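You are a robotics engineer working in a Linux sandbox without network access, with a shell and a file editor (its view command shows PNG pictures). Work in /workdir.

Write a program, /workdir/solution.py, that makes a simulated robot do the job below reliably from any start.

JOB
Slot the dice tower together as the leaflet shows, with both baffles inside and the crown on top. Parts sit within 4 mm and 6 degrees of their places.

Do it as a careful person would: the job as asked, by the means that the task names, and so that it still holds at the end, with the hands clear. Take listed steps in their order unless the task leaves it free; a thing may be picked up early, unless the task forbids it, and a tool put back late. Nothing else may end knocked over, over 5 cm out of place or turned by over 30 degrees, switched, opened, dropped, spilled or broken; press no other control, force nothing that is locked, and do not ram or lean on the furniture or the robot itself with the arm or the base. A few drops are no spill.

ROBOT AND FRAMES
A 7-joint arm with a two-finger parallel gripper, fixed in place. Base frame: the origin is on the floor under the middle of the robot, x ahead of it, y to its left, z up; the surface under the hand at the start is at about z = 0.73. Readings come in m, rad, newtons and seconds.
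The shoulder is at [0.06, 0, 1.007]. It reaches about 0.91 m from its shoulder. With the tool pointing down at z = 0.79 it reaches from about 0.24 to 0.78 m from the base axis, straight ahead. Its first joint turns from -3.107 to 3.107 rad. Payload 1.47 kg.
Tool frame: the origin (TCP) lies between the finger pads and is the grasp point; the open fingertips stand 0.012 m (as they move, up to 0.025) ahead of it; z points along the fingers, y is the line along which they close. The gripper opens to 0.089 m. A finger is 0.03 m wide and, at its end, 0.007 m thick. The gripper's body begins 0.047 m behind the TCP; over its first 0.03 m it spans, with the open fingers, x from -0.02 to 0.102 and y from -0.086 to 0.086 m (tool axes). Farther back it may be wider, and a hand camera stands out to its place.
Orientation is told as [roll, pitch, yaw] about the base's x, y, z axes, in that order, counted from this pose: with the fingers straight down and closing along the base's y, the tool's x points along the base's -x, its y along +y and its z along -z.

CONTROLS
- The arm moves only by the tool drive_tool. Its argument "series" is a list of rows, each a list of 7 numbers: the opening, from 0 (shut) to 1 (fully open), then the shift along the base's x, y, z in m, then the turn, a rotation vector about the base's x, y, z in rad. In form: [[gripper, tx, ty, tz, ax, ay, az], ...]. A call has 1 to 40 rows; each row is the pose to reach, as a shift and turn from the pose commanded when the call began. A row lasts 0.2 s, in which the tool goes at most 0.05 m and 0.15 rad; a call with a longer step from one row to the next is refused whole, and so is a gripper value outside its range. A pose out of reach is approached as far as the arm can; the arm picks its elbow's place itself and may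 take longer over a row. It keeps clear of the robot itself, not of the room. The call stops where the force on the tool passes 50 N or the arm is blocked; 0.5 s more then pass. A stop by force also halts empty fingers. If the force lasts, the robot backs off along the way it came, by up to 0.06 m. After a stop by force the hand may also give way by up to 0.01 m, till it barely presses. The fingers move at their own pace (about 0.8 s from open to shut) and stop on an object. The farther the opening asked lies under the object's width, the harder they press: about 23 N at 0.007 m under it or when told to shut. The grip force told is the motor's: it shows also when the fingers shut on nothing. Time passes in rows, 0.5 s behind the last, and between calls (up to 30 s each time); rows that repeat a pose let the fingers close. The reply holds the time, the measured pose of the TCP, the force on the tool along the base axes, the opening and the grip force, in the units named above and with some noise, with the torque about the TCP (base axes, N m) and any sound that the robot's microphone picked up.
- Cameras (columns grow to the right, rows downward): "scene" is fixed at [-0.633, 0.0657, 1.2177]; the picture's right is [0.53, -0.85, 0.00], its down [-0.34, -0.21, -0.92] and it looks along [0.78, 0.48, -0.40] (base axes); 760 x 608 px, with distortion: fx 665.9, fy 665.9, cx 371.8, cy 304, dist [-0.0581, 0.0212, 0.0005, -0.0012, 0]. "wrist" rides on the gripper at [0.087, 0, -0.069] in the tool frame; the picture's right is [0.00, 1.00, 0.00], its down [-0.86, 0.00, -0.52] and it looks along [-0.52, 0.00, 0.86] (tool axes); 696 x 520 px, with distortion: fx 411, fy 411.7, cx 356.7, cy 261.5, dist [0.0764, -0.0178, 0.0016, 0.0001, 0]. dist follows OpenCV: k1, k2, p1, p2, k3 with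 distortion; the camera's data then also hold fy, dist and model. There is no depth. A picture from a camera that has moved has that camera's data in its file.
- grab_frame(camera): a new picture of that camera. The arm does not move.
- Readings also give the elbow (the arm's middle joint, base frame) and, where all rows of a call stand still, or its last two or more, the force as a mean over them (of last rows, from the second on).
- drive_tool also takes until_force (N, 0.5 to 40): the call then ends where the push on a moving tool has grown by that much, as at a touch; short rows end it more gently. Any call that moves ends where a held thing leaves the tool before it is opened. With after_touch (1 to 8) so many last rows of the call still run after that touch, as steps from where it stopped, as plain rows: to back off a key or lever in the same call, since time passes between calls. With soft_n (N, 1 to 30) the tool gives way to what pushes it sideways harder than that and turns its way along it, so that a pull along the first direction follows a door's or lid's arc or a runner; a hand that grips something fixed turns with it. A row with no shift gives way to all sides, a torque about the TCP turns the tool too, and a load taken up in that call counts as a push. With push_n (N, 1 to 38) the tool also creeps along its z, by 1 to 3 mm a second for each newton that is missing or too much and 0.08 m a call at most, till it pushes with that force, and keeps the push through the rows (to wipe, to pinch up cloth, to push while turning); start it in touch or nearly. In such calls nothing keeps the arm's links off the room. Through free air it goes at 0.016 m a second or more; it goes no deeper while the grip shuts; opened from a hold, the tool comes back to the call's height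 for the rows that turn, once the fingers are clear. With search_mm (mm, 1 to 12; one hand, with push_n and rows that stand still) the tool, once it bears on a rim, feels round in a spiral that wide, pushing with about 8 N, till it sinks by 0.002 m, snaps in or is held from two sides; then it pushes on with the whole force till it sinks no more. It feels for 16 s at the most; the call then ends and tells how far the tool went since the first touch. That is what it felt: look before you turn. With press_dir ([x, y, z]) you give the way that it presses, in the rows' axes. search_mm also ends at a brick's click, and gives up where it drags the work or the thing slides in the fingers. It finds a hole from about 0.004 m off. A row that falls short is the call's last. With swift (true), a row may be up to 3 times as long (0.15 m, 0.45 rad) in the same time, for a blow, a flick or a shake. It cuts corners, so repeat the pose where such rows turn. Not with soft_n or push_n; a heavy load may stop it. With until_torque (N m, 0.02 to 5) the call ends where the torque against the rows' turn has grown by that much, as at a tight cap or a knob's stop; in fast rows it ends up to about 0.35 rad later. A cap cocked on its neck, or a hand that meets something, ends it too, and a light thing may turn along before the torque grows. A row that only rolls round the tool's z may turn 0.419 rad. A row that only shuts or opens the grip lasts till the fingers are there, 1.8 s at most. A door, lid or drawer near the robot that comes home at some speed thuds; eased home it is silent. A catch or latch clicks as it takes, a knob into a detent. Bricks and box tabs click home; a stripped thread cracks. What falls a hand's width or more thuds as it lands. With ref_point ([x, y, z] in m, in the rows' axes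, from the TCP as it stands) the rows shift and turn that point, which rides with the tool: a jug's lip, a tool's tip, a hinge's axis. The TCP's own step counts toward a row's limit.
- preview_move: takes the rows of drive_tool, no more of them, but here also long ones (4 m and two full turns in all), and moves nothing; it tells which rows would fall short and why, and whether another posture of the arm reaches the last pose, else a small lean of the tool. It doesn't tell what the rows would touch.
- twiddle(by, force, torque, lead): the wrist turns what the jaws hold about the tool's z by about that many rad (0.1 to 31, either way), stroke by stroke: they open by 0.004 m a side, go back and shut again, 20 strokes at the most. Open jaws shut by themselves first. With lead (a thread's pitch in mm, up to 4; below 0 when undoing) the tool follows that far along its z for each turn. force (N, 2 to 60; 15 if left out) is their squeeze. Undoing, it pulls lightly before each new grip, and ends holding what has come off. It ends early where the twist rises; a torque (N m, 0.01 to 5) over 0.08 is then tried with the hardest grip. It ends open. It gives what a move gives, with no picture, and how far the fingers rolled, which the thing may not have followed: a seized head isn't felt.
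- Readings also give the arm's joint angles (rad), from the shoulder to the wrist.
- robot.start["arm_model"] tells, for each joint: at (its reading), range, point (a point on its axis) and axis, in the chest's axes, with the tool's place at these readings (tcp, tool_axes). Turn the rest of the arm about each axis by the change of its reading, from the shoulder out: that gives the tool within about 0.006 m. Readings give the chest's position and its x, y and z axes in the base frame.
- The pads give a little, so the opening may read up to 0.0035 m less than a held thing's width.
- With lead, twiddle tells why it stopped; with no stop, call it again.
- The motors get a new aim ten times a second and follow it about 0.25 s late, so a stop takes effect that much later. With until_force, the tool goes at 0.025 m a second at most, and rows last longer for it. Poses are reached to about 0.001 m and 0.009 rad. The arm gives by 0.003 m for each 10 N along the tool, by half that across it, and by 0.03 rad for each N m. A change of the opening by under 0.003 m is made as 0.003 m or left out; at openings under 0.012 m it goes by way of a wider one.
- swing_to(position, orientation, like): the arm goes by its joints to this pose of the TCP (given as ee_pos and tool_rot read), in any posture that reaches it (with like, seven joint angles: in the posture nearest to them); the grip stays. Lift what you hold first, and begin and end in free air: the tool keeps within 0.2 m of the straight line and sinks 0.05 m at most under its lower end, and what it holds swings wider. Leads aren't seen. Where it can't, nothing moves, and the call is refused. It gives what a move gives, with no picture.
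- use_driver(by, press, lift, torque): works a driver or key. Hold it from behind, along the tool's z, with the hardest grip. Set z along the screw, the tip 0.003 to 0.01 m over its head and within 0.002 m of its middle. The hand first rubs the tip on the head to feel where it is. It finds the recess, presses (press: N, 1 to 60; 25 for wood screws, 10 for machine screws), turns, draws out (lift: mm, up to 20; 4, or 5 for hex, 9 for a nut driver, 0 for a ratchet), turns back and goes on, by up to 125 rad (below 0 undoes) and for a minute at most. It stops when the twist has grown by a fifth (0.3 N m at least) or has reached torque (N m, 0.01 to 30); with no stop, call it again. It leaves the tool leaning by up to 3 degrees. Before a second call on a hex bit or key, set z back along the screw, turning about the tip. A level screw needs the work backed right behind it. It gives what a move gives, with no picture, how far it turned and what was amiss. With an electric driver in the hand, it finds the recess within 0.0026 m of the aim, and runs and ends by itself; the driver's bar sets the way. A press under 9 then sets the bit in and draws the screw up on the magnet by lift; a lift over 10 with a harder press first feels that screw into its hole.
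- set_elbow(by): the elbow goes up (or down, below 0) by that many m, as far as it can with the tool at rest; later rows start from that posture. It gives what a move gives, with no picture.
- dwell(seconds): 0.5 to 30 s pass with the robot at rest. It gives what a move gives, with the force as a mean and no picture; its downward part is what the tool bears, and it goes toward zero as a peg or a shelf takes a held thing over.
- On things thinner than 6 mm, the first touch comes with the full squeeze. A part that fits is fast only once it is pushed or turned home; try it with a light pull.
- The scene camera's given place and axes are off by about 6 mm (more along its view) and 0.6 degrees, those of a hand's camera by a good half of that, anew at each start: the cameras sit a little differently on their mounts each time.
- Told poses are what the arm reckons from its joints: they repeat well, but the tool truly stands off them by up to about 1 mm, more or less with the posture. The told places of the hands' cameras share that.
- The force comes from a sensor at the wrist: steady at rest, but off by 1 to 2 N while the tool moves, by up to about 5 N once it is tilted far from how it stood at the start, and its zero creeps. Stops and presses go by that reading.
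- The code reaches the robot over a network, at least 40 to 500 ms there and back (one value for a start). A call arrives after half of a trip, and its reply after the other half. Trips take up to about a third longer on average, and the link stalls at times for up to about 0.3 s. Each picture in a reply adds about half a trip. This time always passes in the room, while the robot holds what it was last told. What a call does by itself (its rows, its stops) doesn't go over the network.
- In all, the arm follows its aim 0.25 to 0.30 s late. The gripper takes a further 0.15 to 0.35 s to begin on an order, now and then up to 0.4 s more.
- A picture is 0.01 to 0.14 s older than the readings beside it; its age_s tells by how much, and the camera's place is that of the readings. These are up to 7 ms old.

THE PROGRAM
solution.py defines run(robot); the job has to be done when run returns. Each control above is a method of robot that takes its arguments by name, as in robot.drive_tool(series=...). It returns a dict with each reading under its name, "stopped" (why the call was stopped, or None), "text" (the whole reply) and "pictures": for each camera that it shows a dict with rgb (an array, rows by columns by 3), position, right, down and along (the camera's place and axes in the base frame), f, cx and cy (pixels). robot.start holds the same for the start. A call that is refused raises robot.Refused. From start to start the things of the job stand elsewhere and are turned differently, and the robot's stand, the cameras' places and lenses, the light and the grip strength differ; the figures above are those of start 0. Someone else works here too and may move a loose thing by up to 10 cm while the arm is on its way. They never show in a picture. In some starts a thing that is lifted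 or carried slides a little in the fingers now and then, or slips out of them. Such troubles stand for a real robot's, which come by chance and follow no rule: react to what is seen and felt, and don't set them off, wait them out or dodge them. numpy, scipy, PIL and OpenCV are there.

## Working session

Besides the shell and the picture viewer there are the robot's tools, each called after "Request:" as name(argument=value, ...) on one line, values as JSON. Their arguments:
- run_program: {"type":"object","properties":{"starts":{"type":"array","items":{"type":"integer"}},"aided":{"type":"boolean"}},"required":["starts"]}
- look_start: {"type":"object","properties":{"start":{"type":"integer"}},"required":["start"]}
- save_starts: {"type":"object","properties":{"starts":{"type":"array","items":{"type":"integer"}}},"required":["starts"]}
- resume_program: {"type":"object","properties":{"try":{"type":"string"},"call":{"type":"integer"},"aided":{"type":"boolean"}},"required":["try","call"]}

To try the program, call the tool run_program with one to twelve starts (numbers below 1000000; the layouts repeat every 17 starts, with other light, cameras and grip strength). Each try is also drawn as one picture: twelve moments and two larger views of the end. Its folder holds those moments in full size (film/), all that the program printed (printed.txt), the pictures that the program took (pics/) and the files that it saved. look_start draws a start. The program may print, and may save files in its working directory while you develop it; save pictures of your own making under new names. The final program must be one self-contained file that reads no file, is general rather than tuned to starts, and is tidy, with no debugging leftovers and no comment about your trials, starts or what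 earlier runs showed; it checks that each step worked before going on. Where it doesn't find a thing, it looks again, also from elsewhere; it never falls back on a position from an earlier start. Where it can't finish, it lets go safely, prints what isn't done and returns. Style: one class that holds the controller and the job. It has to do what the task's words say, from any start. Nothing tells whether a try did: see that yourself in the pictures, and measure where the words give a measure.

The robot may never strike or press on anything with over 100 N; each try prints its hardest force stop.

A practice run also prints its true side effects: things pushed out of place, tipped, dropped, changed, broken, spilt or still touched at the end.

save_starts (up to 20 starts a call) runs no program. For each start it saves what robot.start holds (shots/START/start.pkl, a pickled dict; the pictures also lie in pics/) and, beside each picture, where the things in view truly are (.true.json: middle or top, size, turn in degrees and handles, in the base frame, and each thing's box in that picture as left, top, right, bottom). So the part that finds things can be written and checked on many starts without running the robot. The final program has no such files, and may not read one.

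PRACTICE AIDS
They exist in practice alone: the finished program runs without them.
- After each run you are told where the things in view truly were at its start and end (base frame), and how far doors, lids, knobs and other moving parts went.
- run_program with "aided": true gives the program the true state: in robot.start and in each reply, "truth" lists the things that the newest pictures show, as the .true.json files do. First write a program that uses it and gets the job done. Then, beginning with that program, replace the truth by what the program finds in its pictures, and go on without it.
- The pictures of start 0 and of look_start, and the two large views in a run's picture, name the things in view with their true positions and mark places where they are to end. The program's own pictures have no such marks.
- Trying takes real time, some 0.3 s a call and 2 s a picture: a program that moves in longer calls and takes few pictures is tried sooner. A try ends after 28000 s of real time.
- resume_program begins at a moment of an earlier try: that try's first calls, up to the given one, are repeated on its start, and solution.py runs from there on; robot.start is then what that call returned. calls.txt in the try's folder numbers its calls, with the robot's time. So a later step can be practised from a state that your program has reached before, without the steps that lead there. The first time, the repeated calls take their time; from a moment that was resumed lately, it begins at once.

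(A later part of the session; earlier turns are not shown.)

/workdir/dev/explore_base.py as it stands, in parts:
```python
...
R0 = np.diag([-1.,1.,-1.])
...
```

```bash
cd /workdir; ls runs/003_start7 runs/003_start7/pics runs/003_start7/film; cut -c1-260 runs/003_start7/printed.txt | head -90; head -20 runs/003_start7/calls.txt | cut -c1-200; cat runs/003_start7/pics/004*.json | head -c 1500
```

```text
runs/003_start7:
calls.txt
film
film.png
pics
printed.txt
solution.py

runs/003_start7/film:
00_0s.png
01_13s.png
02_25s.png
03_31s.png
04_43s.png
05_56s.png
06_70s.png
07_81s.png
08_94s.png
09_100s.png
10_112s.png
11_121s.png

runs/003_start7/pics:
000_scene.json
000_scene.png
000_wrist.json
000_wrist.png
006_wrist.json
006_wrist.png
010_wrist.json
010_wrist.png
014_wrist.json
014_wrist.png
017_wrist.json
017_wrist.png
023_wrist.json
023_wrist.png
028_wrist.json
028_wrist.png
033_wrist.json
033_wrist.png
038_wrist.json
038_wrist.png
043_wrist.json
043_wrist.png
048_wrist.json
048_wrist.png
053_wrist.json
053_wrist.png
058_wrist.json
058_wrist.png
064_wrist.json
064_wrist.png
069_wrist.json
069_wrist.png
074_wrist.json
074_wrist.png
079_wrist.json
079_wrist.png
084_wrist.json
084_wrist.png
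089_wrist.json
089_wrist.png
093_wrist.json
093_wrist.png
098_wrist.json
098_wrist.png
clock: 1.7
ee_pos: [0.0793, 0.5002, 1.0994]
tool_rot: [0.0, -0.002, -0.002]
ft_force: [-0.2, -0.2, 0.1]
wrist_torque: [0.04, -0.03, 0.01]
width: 0.0887
grasp_force: 0.0
joint angles: [1.351, 0.087, 0.194, 1.56, -0.017, 1.497, -1.595]
elbow: [0.0669, 0.0771, 1.2941]
joints allow a turn about the tool's z of: [4.538, -1.396]
chest position: [0.0, 0.0, 1.007]
chest axes: [[1.0, 0.0001, 0.0], [-0.0001, 1.0, 0.0], [0.0, 0.0, 1.0]]
go [0.08 0.5  1.1 ] [0. 0. 0.] err mm [-0.7  0.2 -0.6] rot [-0.   -0.11 -0.11] [1.351, 0.087, 0.194, 1.56, -0.017, 1.497, -1.595] [-0.2, -0.2, 0.1] 0.0887 0.0 []
{'stopped': None, 'clock': 1.7, 'ee_pos': [0.0793, 0.5002, 1.0994], 'tool_rot': [0.0, -0.002, -0.002], 'ft_force': [-0.2, -0.2, 0.1], 'wrist_torque': [0.04, -0.03, 0.01], 'width': 0.0887, 'grasp_force': 0.0, 'joint angles': [1.351, 0.087, 0.194, 1.56, -0.017, 
would fall short: row 1 (row 1: the arm would meet the robot's body; short by 0.106 m and 0.0 rad; another posture of the arm reaches the last pose)
every row is in reach
go [0.038 0.56  1.136] [ 0. 20.  0.] err mm [-0.9  0.7  0.1] rot [-0.11 -0.18  0.04] [1.302, 0.372, 0.225, 1.117, 0.265, 1.679, -1.602] [0.2, -0.2, -0.1] 0.0887 0.1 []
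go [0.038 0.56  1.136] [ 0. 20.  0.] err mm [-0.4  0.2  0.1] rot [ 0.   -0.12  0.  ] [1.3, 0.37, 0.225, 1.121, 0.267, 1.677, -1.604] [0.0, -0.4, 0.2] 0.0887 0.0 []
go [0.076 0.598 1.136] [-90.  20.   0.] err mm [ 0.4 -0.1  0.4] rot [-0.    0.27 -0.2 ] [1.421, 0.152, 0.133, 1.491, -0.009, 1.152, -0.017] [0.0, -0.1, -0.4] 0.0887 0.1 []
go [0.076 0.598 1.136] [-90.  20.   0.] err mm [ 0.1 -0.3  0.4] rot [-0.    0.27 -0.03] [1.421, 0.15, 0.133, 1.491, -0.007, 1.152, -0.021] [0.2, 0.0, -0.1] 0.0887 0.1 []
go [0.114 0.56  1.136] [-180.   20.    0.] err mm [-0.7 -0.1 -0.4] rot [ 0.11 -0.17  0.07] [1.663, 0.344, -0.045, 1.152, -0.337, 1.655, 1.592] [-0.4, 0.1, -0.8] 0.0887 0.1 []
go [0.114 0.56  1.136] [-180.   20.    0.] err mm [-0.6 -0.2 -0. ] rot [ 0.11 -0.17  0.25] [1.663, 0.344, -0.045, 1.152, -0.339, 1.656, 1.59] [-0.1, 0.1, -0.2] 0.0887 0.1 []
go [0.006 0.615 1.05 ] [-180.   20.    0.] err mm [-0.3  0.5  1.2] rot [ 0.16 -0.17  0.26] [1.791, 0.607, 0.009, 0.984, -0.349, 1.627, 1.787] [0.1, -0.1, -0.2] 0.0887 0.1 []
go [0.006 0.615 0.862] [-180.   20.    0.] err mm [ 0.  -0.7  0.4] rot [ 0.   -0.17  0.21] [1.791, 0.653, -0.023, 1.445, -0.367, 1.143, 1.939] [-0.1, -0.1, -0.1] 0.0887 0.0 []
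go [0.006 0.615 1.05 ] [-180.   20.    0.] err mm [ 0.1 -0.6 -0.3] rot [ 0.   -0.11  0.32] [1.798, 0.6, -0.007, 0.997, -0.339, 1.618, 1.784] [0.1, 0.2, -0.4] 0.0887 0.0 []
go [0.038 0.627 1.05 ] [-135.    0.    0.] err mm [0.  0.1 1.1] rot [ 0.2   0.04 -0.1 ] [1.503, 0.6, 0.183, 0.977, -0.101, 1.569, 0.871] [-0.1, -0.1, 0.2] 0.0887 0.1 []
go [0.038 0.627 0.862] [-135.    0.    0.] err mm [-1.   0.2  0.7] rot [0.2  0.04 0.01] [1.468, 0.637, 0.185, 1.463, -0.126, 1.049, 0.895] [0.0, 0.1, 0.1] 0.0887 0.0 []
go [0.038 0.627 1.05 ] [-135.    0.    0.] err mm [-0.3  0.4 -0.7] rot [0.2  0.04 0.01] [1.487, 0.602, 0.209, 0.981, -0.117, 1.566, 0.876] [-0.1, 0.1, -0.4] 0.0887 0.1 []
go [0.026 0.631 1.05 ] [-90.   0.   0.] err mm [0.  0.6 0.5] rot [ 0.17  0.17 -0.01] [1.447, 0.651, 0.335, 0.915, -0.197, 1.599, 0.14] [-0.1, 0.2, 0.5] 0.0887 0.0 []
go [0.026 0.631 0.862] [-90.   0.   0.] err mm [-0.2  0.3 -0.7] rot [ 0.11 -0.   -0.01] [1.424, 0.672, 0.276, 1.424, -0.195, 1.072, 0.166] [-0.1, 0.0, 0.3] 0.0887 0.0 []
go [0.026 0.631 1.05 ] [-90.   0.   0.] err mm [-1.2 -0.2 -0.1] rot [ 0.11 -0.   -0.01] [1.464, 0.642, 0.304, 0.925, -0.18, 1.593, 0.136] [-0.2, 0.0, 0.0] 0.0887 0.0 []
go [0.02  0.576 1.05 ] [-90.  31.   0.] err mm [-0.4  0.1 -0.4] rot [-0.    0.1   0.05] [1.3, -0.031, 0.346, 2.049, -0.049, 0.583, 0.112] [-0.1, -0.1, 0.5] 0.0887 0.0 []
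go [0.02  0.576 0.856] [-90.  31.   0.] err mm [-0.4  0.2 -0.3] rot [ 0.11 -0.05  0.19] [1.491, 0.295, 0.096, 2.25, -0.501, 0.063, 0.494] [-0.1, 0.1, 0.4] 0.0887 0.0 []
go [0.02  0.576 1.05 ] [-90.  31.   0.] err mm [-0.6 -0.4  0.1] rot [-0.   -0.1   0.16] [1.278, -0.033, 0.368, 2.051, -0.052, 0.583, 0.112] [-0.2, 0.1, 0.3] 0.0887 0.1 []
go [0.132 0.576 1.05 ] [-90.  31.   0.] err mm [-1.2 -0.2 -0.6] rot [ 0.11 -0.1   0.16] [1.169, -0.019, 0.262, 2.039, 0.138, 0.59, -0.236] [0.1, 0.0, 0.1] 0.0887 0.0 []
go [0.132 0.576 0.856] [-90.  31.   0.] err mm [-0.2  0.3  0.1] rot [0.11 0.   0.22] [1.22, 0.304, 0.234, 2.258, 0.133, 0.051, -0.279] [-0.4, 0.0, 0.1] 0.0887 0.1 []
go [0.132 0.576 1.05 ] [-90.  31.   0.] err mm [-0.3 -0.4  0.1] rot [-0.   -0.1   0.16] [1.168, -0.019, 0.26, 2.035, 0.138, 0.593, -0.236] [0.0, 0.6, -0.1] 0.0887 0.0 []
go [0.027 0.614 1.05 ] [-30.  10.   0.] err mm [-0.7  0.2  0. ] rot [-0.2  -0.12  0.11] [1.326, 0.443, 0.339, 1.269, 0.0, 1.36, -0.991] [-0.1, -0.1, 0.4] 0.0887 0.2 []
go [0.027 0.614 0.863] [-30.  10.   0.] err mm [ 0.2  0.2 -0.3] rot [-0.25 -0.09 -0.05] [1.297, 0.553, 0.34, 1.653, -0.037, 0.876, -1.012] [-0.2, 0.1, 0.2] 0.0887 0.1 []
go [0.027 0.614 1.05 ] [-30.  10.   0.] err mm [-0.2 -0.8 -0.1] rot [-0.25 -0.09 -0.05] [1.312, 0.442, 0.356, 1.274, -0.005, 1.358, -0.986] [0.1, 0.2, -0.4] 0.0887 0.1 []
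go [0.037 0.562 1.05 ] [ 70. -15.   0.] err mm [-0.7 -0.   0.5] rot [-0.05 -0.16  0.03] [1.1, 0.112, 0.586, 1.759, -0.204, 1.061, -2.609] [0.0, 0.0, 0.2] 0.0887 0.1 []
go [0.037 0.562 0.868] [ 70. -15.   0.] err mm [-0.7 -0.1  0.5] rot [-0.15 -0.12 -0.03] [1.192, 0.314, 0.466, 2.049, -0.431, 0.613, -2.41] [-0.2, 0.0, 0.0] 0.0887 0.1 []
go [0.037 0.562 1.05 ] [ 70. -15.   0.] err mm [-0.3  0.1  0.2] rot [-0.24 -0.03 -0.01] [1.112, 0.112, 0.572, 1.759, -0.201, 1.063, -2.609] [0.2, 0.3, -0.5] 0.0887 0.0 []
go [0.107 0.458 1.05 ] [ 48. -10.   0.] err mm [-0.3 -0.2  0.3] rot [ 0.21  0.19 -0.05] [1.004, -0.202, 0.469, 2.035, -0.009, 1.145, -2.505] [-0.4, -0.3, 0.2] 0.0887 0.1 []
go [0.107 0.458 0.838] [ 48. -10.   0.] err mm [-0.8 -0.1  0.3] rot [0.09 0.23 0.05] [0.988, 0.106, 0.506, 2.381, -0.297, 0.548, -2.246] [-0.1, 0.0, 0.0] 0.0887 0.0 []
go [0.107 0.458 1.05 ] [ 48. -10.   0.] err mm [ 0.2  0.  -0.2] rot [0.09 0.23 0.05] [1.052, -0.195, 0.424, 2.033, -0.021, 1.147, -2.496] [0.0, 0.5, -0.5] 0.0887 0.1 []
go [0.15  0.447 1.05 ] [-42.  31.   0.] err mm [0.6 0.4 0.1] rot [-0.03  0.18 -0.02] [0.843, -0.236, 0.271, 2.143, 0.646, 1.155, -1.546] [0.0, -0.1, 0.0] 0.0887 0.0 []
go [0.15  0.447 0.831] [-42.  31.   0.] err mm [-0.1 -0.3 -0.3] rot [ 0.    0.15 -0.05] [0.885, 0.124, 0.344, 2.412, 0.906, 0.597, -1.948] [0.0, -0.2, 0.3] 0.0887 0.1 []
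go [0.15  0.447 1.05 ] [-42.  31.   0.] err mm [ 0.1  0.  -0.9] rot [-0.07  0.06 -0.05] [0.82, -0.239, 0.291, 2.147, 0.653, 1.154, -1.55] [-0.2, -0.1, 0.1] 0.0887 0.1 []
go [0.122 0.479 1.05 ] [-100.    0.    0.] err mm [-1.   0.3 -0.4] rot [-0.13 -0.09 -0.21] [0.716, 0.017, 0.737, 1.789, -0.012, 1.34, 0.061] [-0.5, 0.1, 0.2] 0.0887 0.0 []
go [0.122 0.479 0.84 ] [-100.    0.    0.] err mm [0.3 0.3 0.2] rot [-0.11  0.02 -0.1 ] [0.778, 0.283, 0.684, 2.154, -0.253, 0.785, 0.23] [-0.3, -0.1, -0.2] 0.0887 0.1 []
go [0.122 0.479 1.05 ] [-100.    0.    0.] err mm [-0.3  0.3 -0.3] rot [-0.13 -0.09 -0.1 ] [0.709, 0.017, 0.742, 1.789, -0.012, 1.342, 0.058] [-0.1, 0.1, -0.1] 0.0887 0.0 []
go [0.21 0.54 1.05] [ 50. -20.   0.] err mm [-0.7  0.1 -0.4] rot [-0.07 -0.08  0.04] [0.45, 0.061, 0.929, 1.862, -0.264, 0.949, -2.522] [-0.1, 0.1, -0.2] 0.0887 0.0 []
go [0.21  0.54  1.013] [ 50. -20.   0.] err mm [-0.1  0.2  0.5] rot [ 0.02 -0.15 -0.13] [0.459, 0.093, 0.922, 1.943, -0.318, 0.855, -2.47] [-0.2, 0.0, 0.0] 0.0887 0.1 []
go [0.21 0.54 1.05] [ 50. -20.   0.] err mm [-0.1 -0.2  1.1] rot [ 0.08 -0.07  0.02] [0.45, 0.058, 0.927, 1.862, -0.262, 0.948, -2.524] [0.1, 0.2, -0.1] 0.0887 0.1 []
go [0.242 0.552 1.05 ] [ 60. -25.   0.] err mm [ 0.5 -0.1  0.1] rot [-0.09 -0.13  0.15] [0.394, 0.061, 0.904, 1.909, -0.215, 0.78, -2.784] [-0.2, -0.4, -0.2] 0.0887 0.1 []
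go [0.242 0.552 0.994] [ 60. -25.   0.] err mm [-0.1 -0.1  0.3] rot [-0.09 -0.13  0.15] [0.421, 0.129, 0.883, 2.016, -0.335, 0.641, -2.684] [-0.2, -0.2, -0.1] 0.0887 0.0 []
go [0.242 0.552 1.05 ] [ 60. -25.   0.] err mm [-0.6  0.5  0.4] rot [-0.09 -0.13  0.15] [0.396, 0.063, 0.906, 1.908, -0.218, 0.78, -2.777] [-0.2, -0.1, -0.2] 0.0887 0.0 []
go [0.202 0.568 1.05 ] [  0. -20.   0.] err mm [-0.2  0.4  0.2] rot [ 0.    0.18 -0.11] [0.887, 0.422, 0.763, 1.4, -0.637, 1.468, -1.454] [-0.5, -0.4, 0.1] 0.0887 0.3 []
go [0.202 0.568 0.942] [  0. -20.   0.] err mm [-0.4  0.1  0.1] rot [-0.11  0.   -0.04] [0.862, 0.473, 0.728, 1.637, -0.707, 1.222, -1.33] [0.1, -0.2, -0.2] 0.0887 0.0 []
go [0.202 0.568 1.05 ] [  0. -20.   0.] err mm [ 0.1 -0.3  0.1] rot [-0.11  0.12 -0.04] [0.89, 0.417, 0.756, 1.403, -0.634, 1.464, -1.457] [-0.5, -0.2, -0.3] 0.0887 0.1 []
go [0.255 0.456 1.05 ] [  0. -20.   0.] err mm [-0.4 -0.1  0.3] rot [0. 0. 0.] [0.571, -0.042, 0.728, 1.892, -0.33, 1.204, -1.737] [0.0, 0.0, -0.2] 0.0887 0.0 []
go [0.255 0.456 0.838] [  0. -20.   0.] err mm [-0.5  0.  -0.3] rot [-0.11  0.   -0.04] [0.637, 0.286, 0.66, 2.182, -0.763, 0.778, -1.306] [-0.3, 0.1, -0.2] 0.0887 0.1 []
go [0.255 0.456 1.05 ] [  0. -20.   0.] err mm [-0.6 -0.6  0.2] rot [-0.11  0.12 -0.04] [0.562, -0.044, 0.737, 1.892, -0.328, 1.204, -1.737] [0.1, 0.0, -0.6] 0.0887 0.1 []
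go [0.024 0.728 1.05 ] [ 70. -20.   0.] err mm [0.6 0.1 1.4] rot [-0.13 -0.01  0.17] [1.316, 0.862, 0.841, 0.806, -0.819, 1.382, -2.47] [0.0, 0.0, -0.4] 0.0887 0.1 []
go [0.024 0.728 1.042] [ 70. -20.   0.] err mm [-0.2  0.5 -0.1] rot [-0.13 -0.01  0.17] [1.297, 0.857, 0.843, 0.853, -0.819, 1.353, -2.452] [-0.1, -0.2, -0.2] 0.0887 0.0 []
go [0.024 0.728 1.05 ] [ 70. -20.   0.] err mm [-0.2  0.4 -0.8] rot [-0.22  0.08  0.19] [1.314, 0.862, 0.838, 0.815, -0.817, 1.375, -2.466] [0.1, 0.0, -0.4] 0.0887 0.2 []
go [-0.042  0.572  1.05 ] [-180.  -20.    0.] err mm [ 5.700e+01  1.328e+02 -1.000e-01] rot [-5.0000e-02  1.4000e-01 -1.4587e+02] [1.618, 0.993, 0.607, 0.417, -0.845, 1.676, -1.936] [-0.2, 0.2, 0.1] 0.0887 0.0 []
go [-0.042  0.572  0.978] [-180.  -20.    0.] err mm [ 56.4 132.3  -1.2] rot [ 4.0000e-02 -1.4000e-01 -1.4566e+02] [1.428, 0.85, 0.635, 0.939, -0.808, 1.398, -1.766] [0.1, 0.0, -0.5] 0.0887 0.1 []
go [-0.042  0.572  1.05 ] [-180.  -20.    0.] err mm [ 56.2 133.   -0.9] rot [-2.7000e-01  7.0000e-02 -1.4553e+02] [1.613, 0.979, 0.576, 0.442, -0.81, 1.66, -1.937] [-0.5, -0.3, -1.0] 0.0887 0.0 []
go [-0.058  0.562  1.05 ] [-225.  -20.    0.] err mm [ 72.7 141.6  -0.9] rot [ 1.0000e-02  1.2000e-01 -1.0156e+02] [1.628, 0.991, 0.564, 0.414, -0.81, 1.674, -1.927] [0.1, 0.0, -0.2] 0.0887 0.1 []
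go [-0.058  0.562  1.001] [-225.  -20.    0.] err mm [ 73.2 142.2  -1.1] rot [  -0.      0.   -101.71] [1.47, 0.859, 0.607, 0.841, -0.789, 1.463, -1.789] [-0.3, 0.0, -0.2] 0.0887 0.1 []
1 1.7 s drive_tool
2 1.8 s preview_move
3 2.0 s preview_move
4 3.4 s drive_tool
5 4.5 s drive_tool
6 4.7 s grab_frame
7 7.9 s drive_tool
8 9.0 s drive_tool
9 9.2 s grab_frame
10 12.3 s drive_tool
11 13.5 s drive_tool
12 13.7 s grab_frame
13 16.0 s drive_tool
14 17.9 s drive_tool
15 18.1 s grab_frame
16 19.9 s drive_tool
17 22.4 s drive_tool
18 25.1 s drive_tool
19 25.3 s grab_frame
20 27.1 s drive_toolcat: 'runs/003_start7/pics/004*.json': No such file or directory
```

View /workdir/runs/003_start7/film.png

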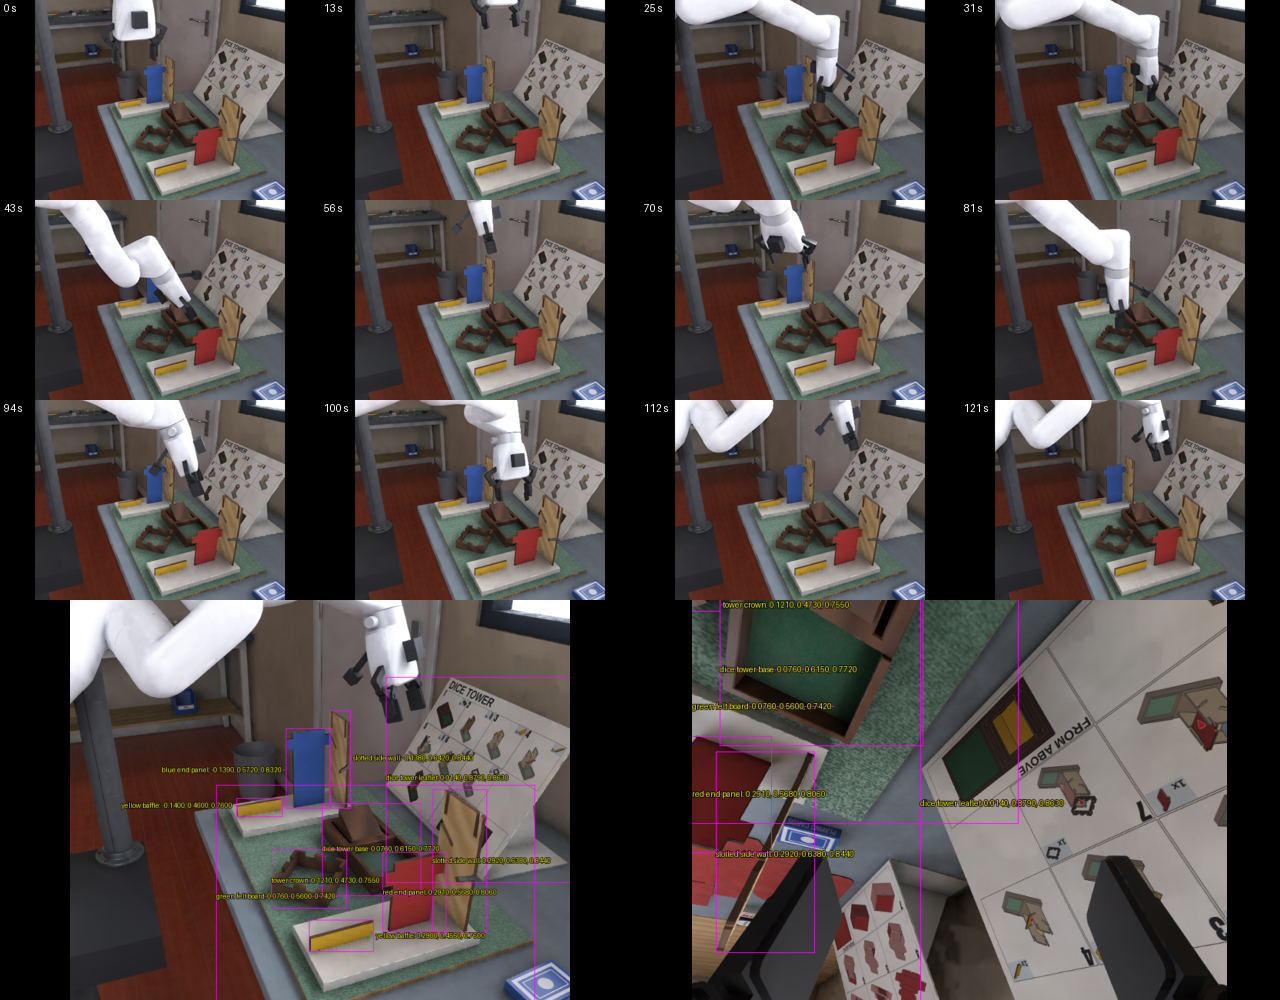

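```bash
cd /workdir; cat > dev/mont.py <<'EOF'
import sys
from PIL import Image, ImageDraw
def mont(files,out,cols=3,scale=1.0):
    ims=[Image.open(f).convert('RGB') for f in files]
    w=int(max(i.width for i in ims)*scale); h=int(max(i.height for i in ims)*scale)
    W=Image.new('RGB',(cols*w,((len(ims)+cols-1)//cols)*h))
    for k,(i,f) in enumerate(zip(ims,files)):
        i=i.resize((int(i.width*scale),int(i.height*scale)),Image.LANCZOS)
        ImageDraw.Draw(i).text((4,4),f.split('/')[-1],fill=(255,255,0))
        W.paste(i,((k%cols)*w,(k//cols)*h))
    W.save(out)
if __name__=='__main__':
    mont(sys.argv[4:],sys.argv[1],int(sys.argv[2]),float(sys.argv[3]))
EOF
P=runs/003_start7/pics; python3 dev/mont.py pics/a.png 3 0.95 $P/{006,010,014,017,023,028,033,038,043}_wrist.png;  python3 dev/mont.py pics/b.png 3 0.95 $P/{048,053,058,064,069,074,079,084,089}_wrist.png; cat $P/017_wrist.json; tail -12 runs/003_start7/calls.txt
```

```text
{"position": [0.0644, 0.6143, 0.957], "right": [0.0017, -1.0, -0.0022], "down": [-0.9815, -0.0021, 0.1914], "along": [-0.1914, 0.0018, -0.9815], "f": 411.0, "cx": 356.7, "cy": 261.5, "fy": 411.7, "dist": [0.0764, -0.0178, 0.0016, 0.0001, 0], "model": "radial", "age_s": 0.119}68 107.3 s drive_tool
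69 110.6 s drive_tool
70 112.5 s drive_tool
71 112.6 s grab_frame
72 113.7 s drive_tool
73 115.4 s drive_tool
74 116.8 s drive_tool
75 117.0 s grab_frame
76 118.2 s drive_tool
77 119.3 s drive_tool
78 120.6 s drive_tool
79 120.8 s grab_frame
```

View /workdir/pics/a.png

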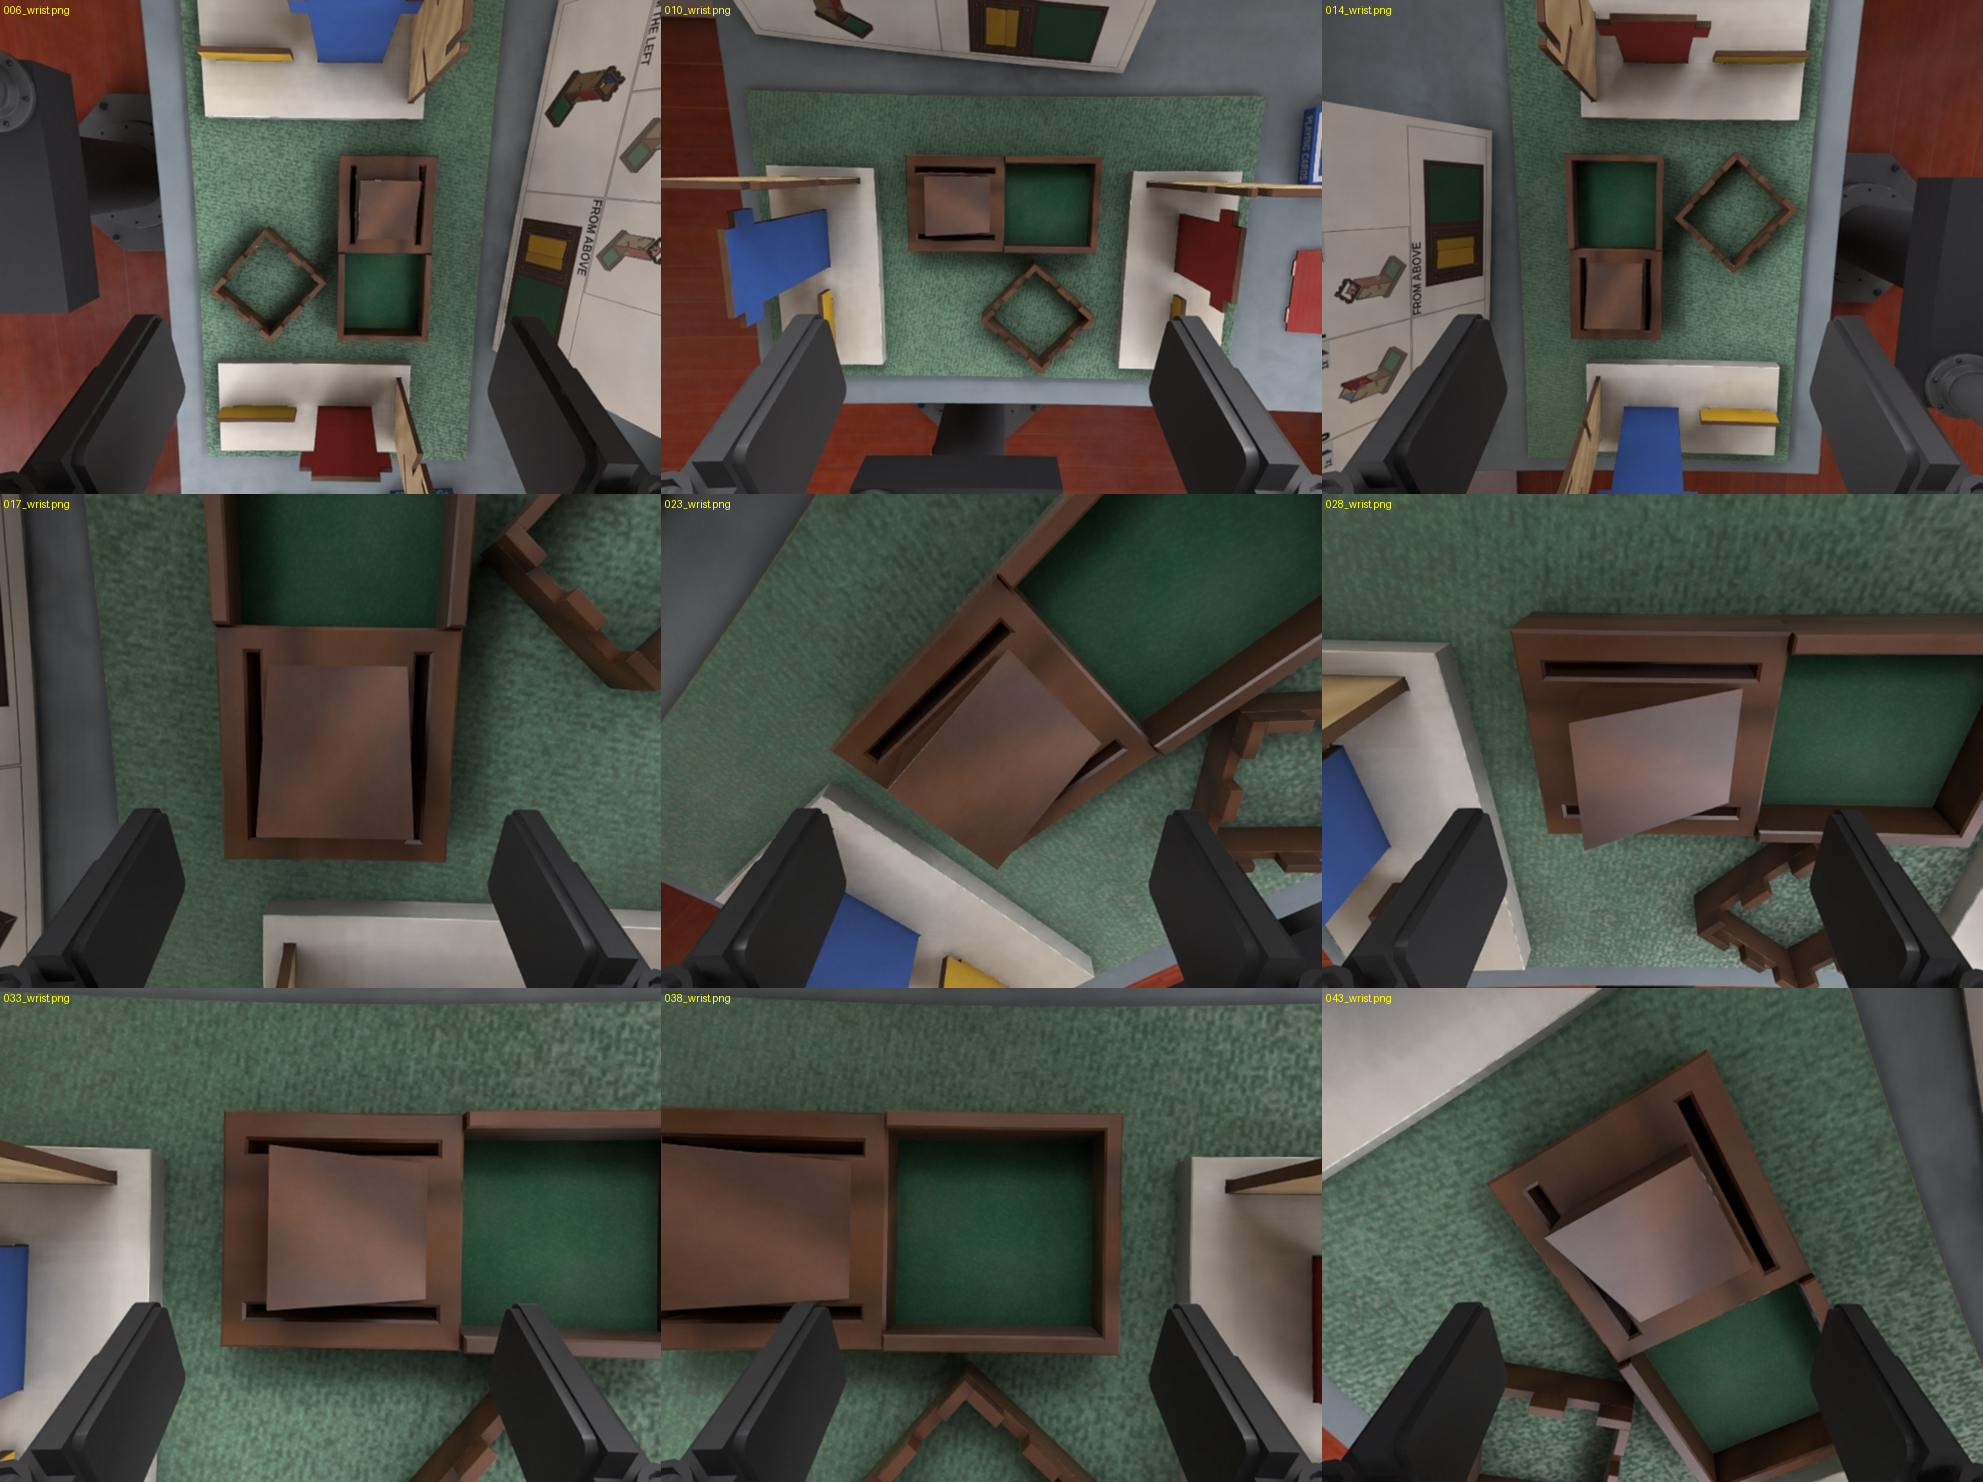

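View /workdir/pics/b.png

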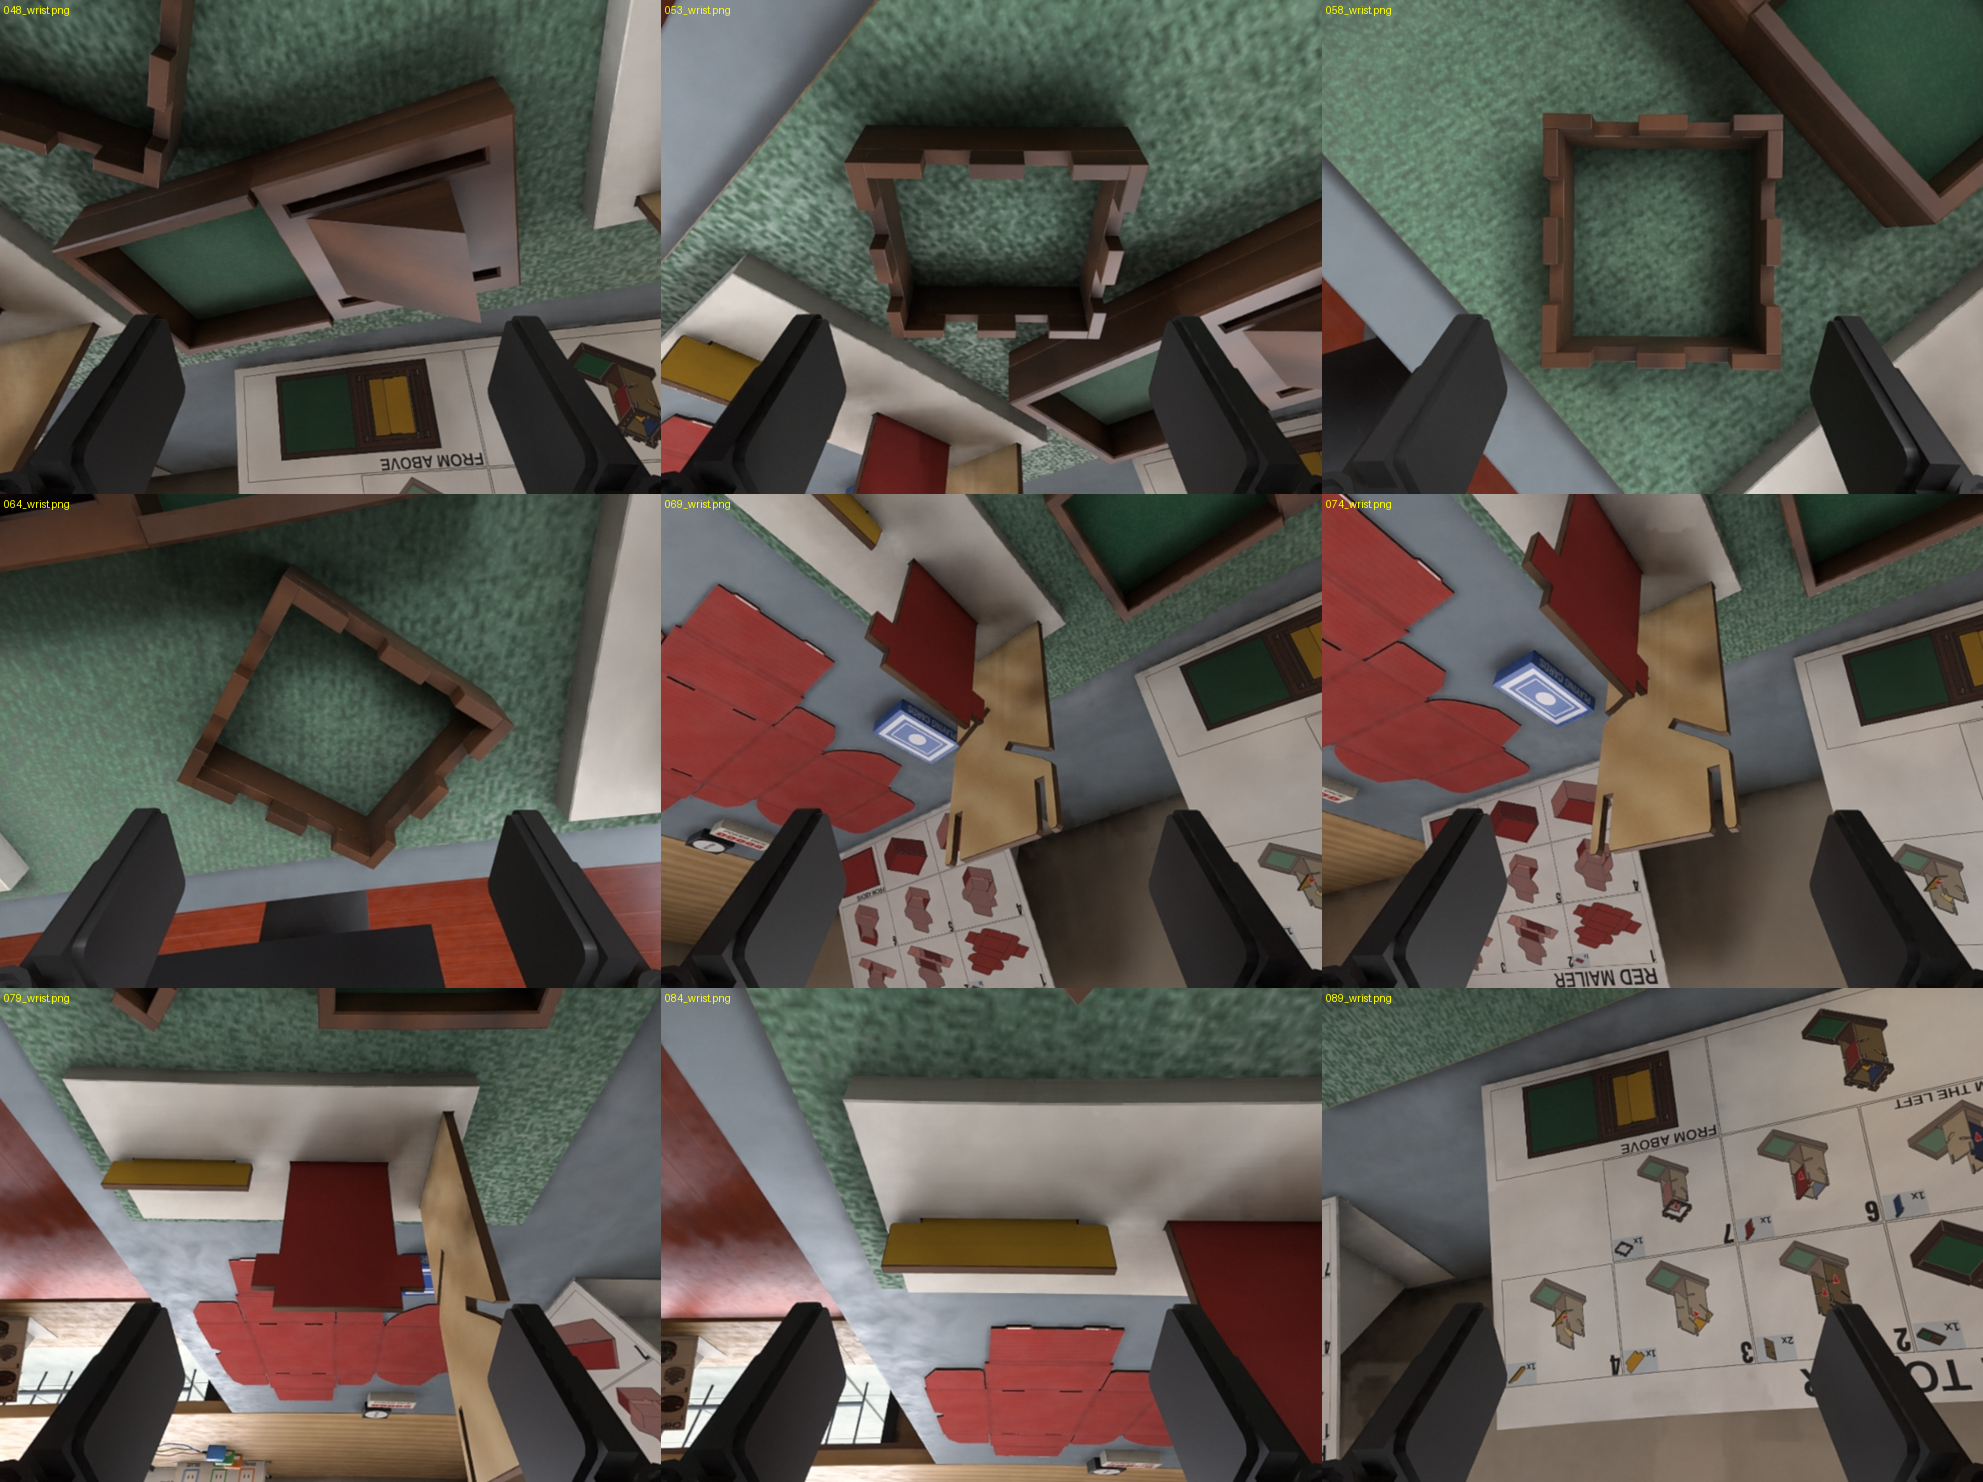

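```bash
cd /workdir; cat > dev/cam.py <<'EOF'
import numpy as np, json, cv2, glob
from PIL import Image
from scipy.spatial.transform import Rotation as Rot
class Cam:
    def __init__(s,path,delta=None):
        d=json.load(open(path.replace('.png','.json'))); s.d=d; s.name=path.split('/')[-1]
        s.rgb=np.array(Image.open(path).convert('RGB'))
        R=np.array([d['right'],d['down'],d['along']]).T
        u,_,v=np.linalg.svd(R); s.R0=u@v; s.p0=np.array(d['position'])
        s.K=np.array([[d['f'],0,d['cx']],[0,d['fy'],d['cy']],[0,0,1]]); s.dist=np.array(d['dist'],float)
        s.set(np.zeros(6) if delta is None else delta)
    def set(s,dl):
        s.R=s.R0@Rot.from_rotvec(dl[3:]).as_matrix(); s.p=s.p0+s.R0@dl[:3]
    def proj(s,P):
        c=(np.asarray(P,float)-s.p)@s.R
        x=c[...,0]/c[...,2]; y=c[...,1]/c[...,2]; r2=x*x+y*y
        k1,k2,p1,p2,k3=s.dist; g=1+r2*(k1+r2*(k2+r2*k3))
        return np.stack([s.K[0,0]*(x*g+2*p1*x*y+p2*(r2+2*x*x))+s.K[0,2],s.K[1,1]*(y*g+p1*(r2+2*y*y)+2*p2*x*y)+s.K[1,2]],-1)
    def norm(s,uv):
        n=cv2.undistortPointsIter(np.asarray(uv,float).reshape(-1,1,2),s.K,s.dist,None,None,(3,30,1e-10)).reshape(-1,2)
        return np.c_[n,np.ones(len(n))]
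    def rays(s,uv):
        r=s.norm(uv)@s.R.T
        return r/np.linalg.norm(r,axis=1,keepdims=True)
    def ortho(s,o,ex,ey,xr,yr,ppm=8,grid=10,gain=1.0):
        xs=np.arange(xr[0],xr[1],1/ppm); ys=np.arange(yr[1],yr[0],-1/ppm)
        P=np.array(o)+(xs[None,:,None]*np.array(ex)+ys[:,None,None]*np.array(ey))*1e-3
        uv=s.proj(P).astype(np.float32)
        im=cv2.remap(s.rgb,uv[...,0],uv[...,1],cv2.INTER_CUBIC)
        im=np.clip(255*(im/255.)**(1/gain),0,255).astype(np.uint8)
        ov=im.copy()
        if grid:
            for x in range(int(np.ceil(xr[0]/grid))*grid,int(xr[1]),grid):
                c=int(round((x-xr[0])*ppm)); cv2.line(ov,(c,0),(c,im.shape[0]),(0,255,255),1)
            for y in range(int(np.ceil(yr[0]/grid))*grid,int(yr[1]),grid):
                r=int(round((yr[1]-y)*ppm)); cv2.line(ov,(0,r),(im.shape[1],r),(0,255,255),1)
            im=cv2.addWeighted(im,0.7,ov,0.3,0)
            for x in range(int(np.ceil(xr[0]/grid))*grid,int(xr[1]),grid):
                cv2.putText(im,str(x),(int((x-xr[0])*ppm)+2,12),0,0.45,(255,255,0),1)
            for y in range(int(np.ceil(yr[0]/grid))*grid,int(yr[1]),grid):
                cv2.putText(im,str(y),(2,int((yr[1]-y)*ppm)-2),0,0.45,(255,255,0),1)
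        return im
EOF
cat > dev/ba.py <<'EOF'
import sys; sys.path.insert(0,'dev')
from cam import *
from scipy.optimize import least_squares
def ba(cams,verbose=True):
    sift=cv2.SIFT_create(3000,contrastThreshold=0.01)
    F=[]
    for c in cams:
        g=cv2.cvtColor(c.rgb,cv2.COLOR_RGB2GRAY)
        m=np.full(g.shape,255,np.uint8); m[320:,:210]=0; m[320:,500:]=0
        k,d=sift.detectAndCompute(g,m); F.append((np.array([x.pt for x in k])-0.25,d))
    bf=cv2.BFMatcher(); M=[]
    for i in range(len(cams)):
        for j in range(i):
            if np.linalg.norm(cams[i].p-cams[j].p)<0.03: continue
            mm=[a for a,b in bf.knnMatch(F[i][1],F[j][1],k=2) if a.distance<0.75*b.distance]
            if len(mm)<8: continue
            a=cams[i].norm(F[i][0][[m.queryIdx for m in mm]]); b=cams[j].norm(F[j][0][[m.trainIdx for m in mm]])
            M.append([i,j,a,b])
    def res(x,split=False):
        out=[];Z=[]
        for c in cams: c.set(x)
        for i,j,a,b in M:
            ra=a@cams[i].R.T; rb=b@cams[j].R.T; ra/=np.linalg.norm(ra,axis=1)[:,None]; rb/=np.linalg.norm(rb,axis=1)[:,None]
            t=cams[j].p-cams[i].p; n=np.cross(ra,rb); nn=np.linalg.norm(n,axis=1)
            la=(np.cross(t,rb)*n).sum(1)/nn**2; lb=(np.cross(t,ra)*n).sum(1)/nn**2
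            out.append((n@t)/nn/(np.abs(la)+np.abs(lb))*2*411); Z.append(cams[i].p[2]+la*ra[:,2])
        return (out,Z) if split else np.concatenate(out)
    x=np.zeros(6)
    for th in (25,6,2.5):
        r,Z=res(x,True)
        for m,e,z in zip(M,r,Z):
            k=(np.abs(e)<th)&(z>0.7)&(z<1.0); m[2]=m[2][k]; m[3]=m[3][k]
        M[:]=[m for m in M if len(m[2])>=6]
        x=least_squares(res,x,loss='soft_l1',f_scale=0.5,x_scale=[1e-3]*3+[3e-3]*3).x
        if verbose: print(len(res(x)),np.round(x*1e3,2),np.std(res(x)))
    r,Z=res(x,True)
    if verbose:
        for m,e,z in zip(M,r,Z):
            if len(e)>40: print(cams[m[0]].name,cams[m[1]].name,len(e),'%.2f %.2f z %.4f'%(e.mean(),e.std(),np.median(z)))
    return x
if __name__=='__main__':
    cams=[Cam(f) for f in sorted(glob.glob(sys.argv[1]+'/pics/*wrist.png'))]
    x=ba(cams); np.save(sys.argv[1]+'/delta.npy',x)
EOF
python3 dev/ba.py runs/003_start7
```

```text
16960 [ 0.99  2.91  2.62  1.37 -1.49 -4.56] 2.1382444058690924
16678 [ 0.99  2.92  2.62  1.39 -1.47 -4.57] 0.631521971728109
16499 [ 0.99  2.92  2.62  1.38 -1.47 -4.57] 0.49656450578342376
006_wrist.png 000_wrist.png 64 0.15 0.52 z 0.7377
010_wrist.png 000_wrist.png 52 0.32 0.29 z 0.7382
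010_wrist.png 006_wrist.png 521 -0.11 0.31 z 0.7392
014_wrist.png 000_wrist.png 168 0.24 0.31 z 0.7388
014_wrist.png 006_wrist.png 405 -0.19 0.41 z 0.7387
014_wrist.png 010_wrist.png 470 -0.03 0.36 z 0.7384
017_wrist.png 006_wrist.png 101 -0.20 0.46 z 0.7391
017_wrist.png 010_wrist.png 105 -0.06 0.46 z 0.7395
017_wrist.png 014_wrist.png 76 0.11 0.47 z 0.7394
023_wrist.png 010_wrist.png 41 -0.31 0.64 z 0.7382
023_wrist.png 017_wrist.png 175 -0.65 0.29 z 0.7393
028_wrist.png 010_wrist.png 48 -0.17 0.46 z 0.7408
028_wrist.png 017_wrist.png 140 -0.39 0.42 z 0.7395
028_wrist.png 023_wrist.png 312 -0.02 0.53 z 0.7389
033_wrist.png 006_wrist.png 202 -0.15 0.48 z 0.7393
033_wrist.png 010_wrist.png 150 0.09 0.51 z 0.7392
033_wrist.png 014_wrist.png 110 0.22 0.40 z 0.7390
033_wrist.png 017_wrist.png 901 0.31 0.28 z 0.7390
033_wrist.png 023_wrist.png 133 -0.45 0.31 z 0.7388
033_wrist.png 028_wrist.png 158 -0.33 0.45 z 0.7390
038_wrist.png 000_wrist.png 66 0.11 0.26 z 0.7386
038_wrist.png 006_wrist.png 96 -0.06 0.47 z 0.7386
038_wrist.png 010_wrist.png 176 0.06 0.42 z 0.7390
038_wrist.png 014_wrist.png 201 -0.02 0.26 z 0.7392
038_wrist.png 017_wrist.png 400 0.04 0.32 z 0.7389
038_wrist.png 023_wrist.png 93 -0.17 0.27 z 0.7399
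038_wrist.png 028_wrist.png 65 -0.30 0.32 z 0.7394
038_wrist.png 033_wrist.png 413 0.21 0.31 z 0.7389
043_wrist.png 006_wrist.png 89 -0.03 0.41 z 0.7395
043_wrist.png 010_wrist.png 80 -0.08 0.34 z 0.7394
043_wrist.png 017_wrist.png 251 -0.42 0.36 z 0.7390
043_wrist.png 023_wrist.png 114 -0.99 0.32 z 0.7391
043_wrist.png 028_wrist.png 168 -0.65 0.35 z 0.7395
043_wrist.png 033_wrist.png 513 -0.71 0.31 z 0.7386
043_wrist.png 038_wrist.png 155 -0.36 0.39 z 0.7391
048_wrist.png 006_wrist.png 49 0.67 0.44 z 0.8067
048_wrist.png 014_wrist.png 45 0.05 0.48 z 0.8058
048_wrist.png 017_wrist.png 59 0.68 0.44 z 0.7397
048_wrist.png 033_wrist.png 68 0.70 0.41 z 0.7399
053_wrist.png 000_wrist.png 129 -0.11 0.29 z 0.7394
053_wrist.png 048_wrist.png 44 -0.18 0.18 z 0.7390
058_wrist.png 000_wrist.png 330 0.16 0.39 z 0.7378
058_wrist.png 006_wrist.png 113 -0.15 0.35 z 0.7387
058_wrist.png 010_wrist.png 83 0.01 0.33 z 0.7389
058_wrist.png 014_wrist.png 179 -0.06 0.30 z 0.7390
058_wrist.png 017_wrist.png 121 0.11 0.31 z 0.7394
058_wrist.png 033_wrist.png 59 0.43 0.35 z 0.7396
058_wrist.png 038_wrist.png 97 -0.34 0.26 z 0.7392
058_wrist.png 048_wrist.png 63 0.05 0.44 z 0.7400
058_wrist.png 053_wrist.png 256 0.75 0.35 z 0.7395
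064_wrist.png 000_wrist.png 71 0.11 0.29 z 0.7387
064_wrist.png 010_wrist.png 57 -0.19 0.60 z 0.7393
064_wrist.png 014_wrist.png 57 -0.25 0.35 z 0.7393
064_wrist.png 017_wrist.png 197 0.47 0.27 z 0.7386
064_wrist.png 033_wrist.png 46 0.86 0.39 z 0.7388
064_wrist.png 038_wrist.png 188 0.21 0.31 z 0.7393
064_wrist.png 058_wrist.png 276 -0.61 0.30 z 0.7391
069_wrist.png 000_wrist.png 117 -0.04 0.42 z 0.7393
069_wrist.png 038_wrist.png 99 0.12 0.27 z 0.7382
074_wrist.png 000_wrist.png 51 -0.16 0.52 z 0.7401
074_wrist.png 038_wrist.png 70 -0.10 0.20 z 0.7386
074_wrist.png 069_wrist.png 502 -0.04 0.36 z 0.7404
079_wrist.png 000_wrist.png 158 -0.16 0.35 z 0.7389
079_wrist.png 038_wrist.png 184 0.37 0.16 z 0.7391
079_wrist.png 058_wrist.png 65 -0.51 0.26 z 0.7398
079_wrist.png 064_wrist.png 72 0.21 0.17 z 0.7382
079_wrist.png 069_wrist.png 115 -0.18 0.27 z 0.7388
084_wrist.png 000_wrist.png 66 -0.06 0.39 z 0.7399
084_wrist.png 058_wrist.png 71 0.21 0.69 z 0.7330
084_wrist.png 079_wrist.png 83 0.15 0.49 z 0.7382
089_wrist.png 006_wrist.png 98 0.43 0.59 z 0.8076
089_wrist.png 014_wrist.png 60 0.33 0.40 z 0.8148
089_wrist.png 033_wrist.png 51 -0.07 0.17 z 0.7396
089_wrist.png 038_wrist.png 95 0.32 0.21 z 0.7393
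089_wrist.png 043_wrist.png 57 -0.62 0.29 z 0.7395
089_wrist.png 048_wrist.png 57 0.30 0.57 z 0.8103
089_wrist.png 079_wrist.png 83 0.41 0.21 z 0.7392
093_wrist.png 006_wrist.png 167 0.36 0.42 z 0.7417
093_wrist.png 010_wrist.png 80 0.42 0.39 z 0.7400
093_wrist.png 014_wrist.png 109 0.14 0.46 z 0.8129
093_wrist.png 017_wrist.png 219 -0.08 0.28 z 0.7400
093_wrist.png 023_wrist.png 81 -0.12 0.47 z 0.7395
093_wrist.png 028_wrist.png 88 0.20 0.30 z 0.7392
093_wrist.png 033_wrist.png 307 -0.45 0.26 z 0.7404
093_wrist.png 038_wrist.png 156 0.05 0.32 z 0.7397
093_wrist.png 043_wrist.png 299 -0.51 0.35 z 0.7451
093_wrist.png 048_wrist.png 56 0.07 0.33 z 0.8129
093_wrist.png 089_wrist.png 335 -0.09 0.34 z 0.7411
098_wrist.png 006_wrist.png 169 0.47 0.38 z 0.7403
098_wrist.png 010_wrist.png 96 0.37 0.45 z 0.7391
098_wrist.png 014_wrist.png 101 0.37 0.28 z 0.7896
098_wrist.png 017_wrist.png 207 0.30 0.35 z 0.7393
098_wrist.png 023_wrist.png 76 -0.02 0.42 z 0.7388
098_wrist.png 028_wrist.png 90 -0.26 0.32 z 0.7379
098_wrist.png 033_wrist.png 285 0.09 0.25 z 0.7395
098_wrist.png 038_wrist.png 150 0.43 0.33 z 0.7391
098_wrist.png 043_wrist.png 278 -0.16 0.41 z 0.7440
098_wrist.png 048_wrist.png 51 0.75 0.40 z 0.8112
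098_wrist.png 089_wrist.png 358 0.01 0.33 z 0.7400
```

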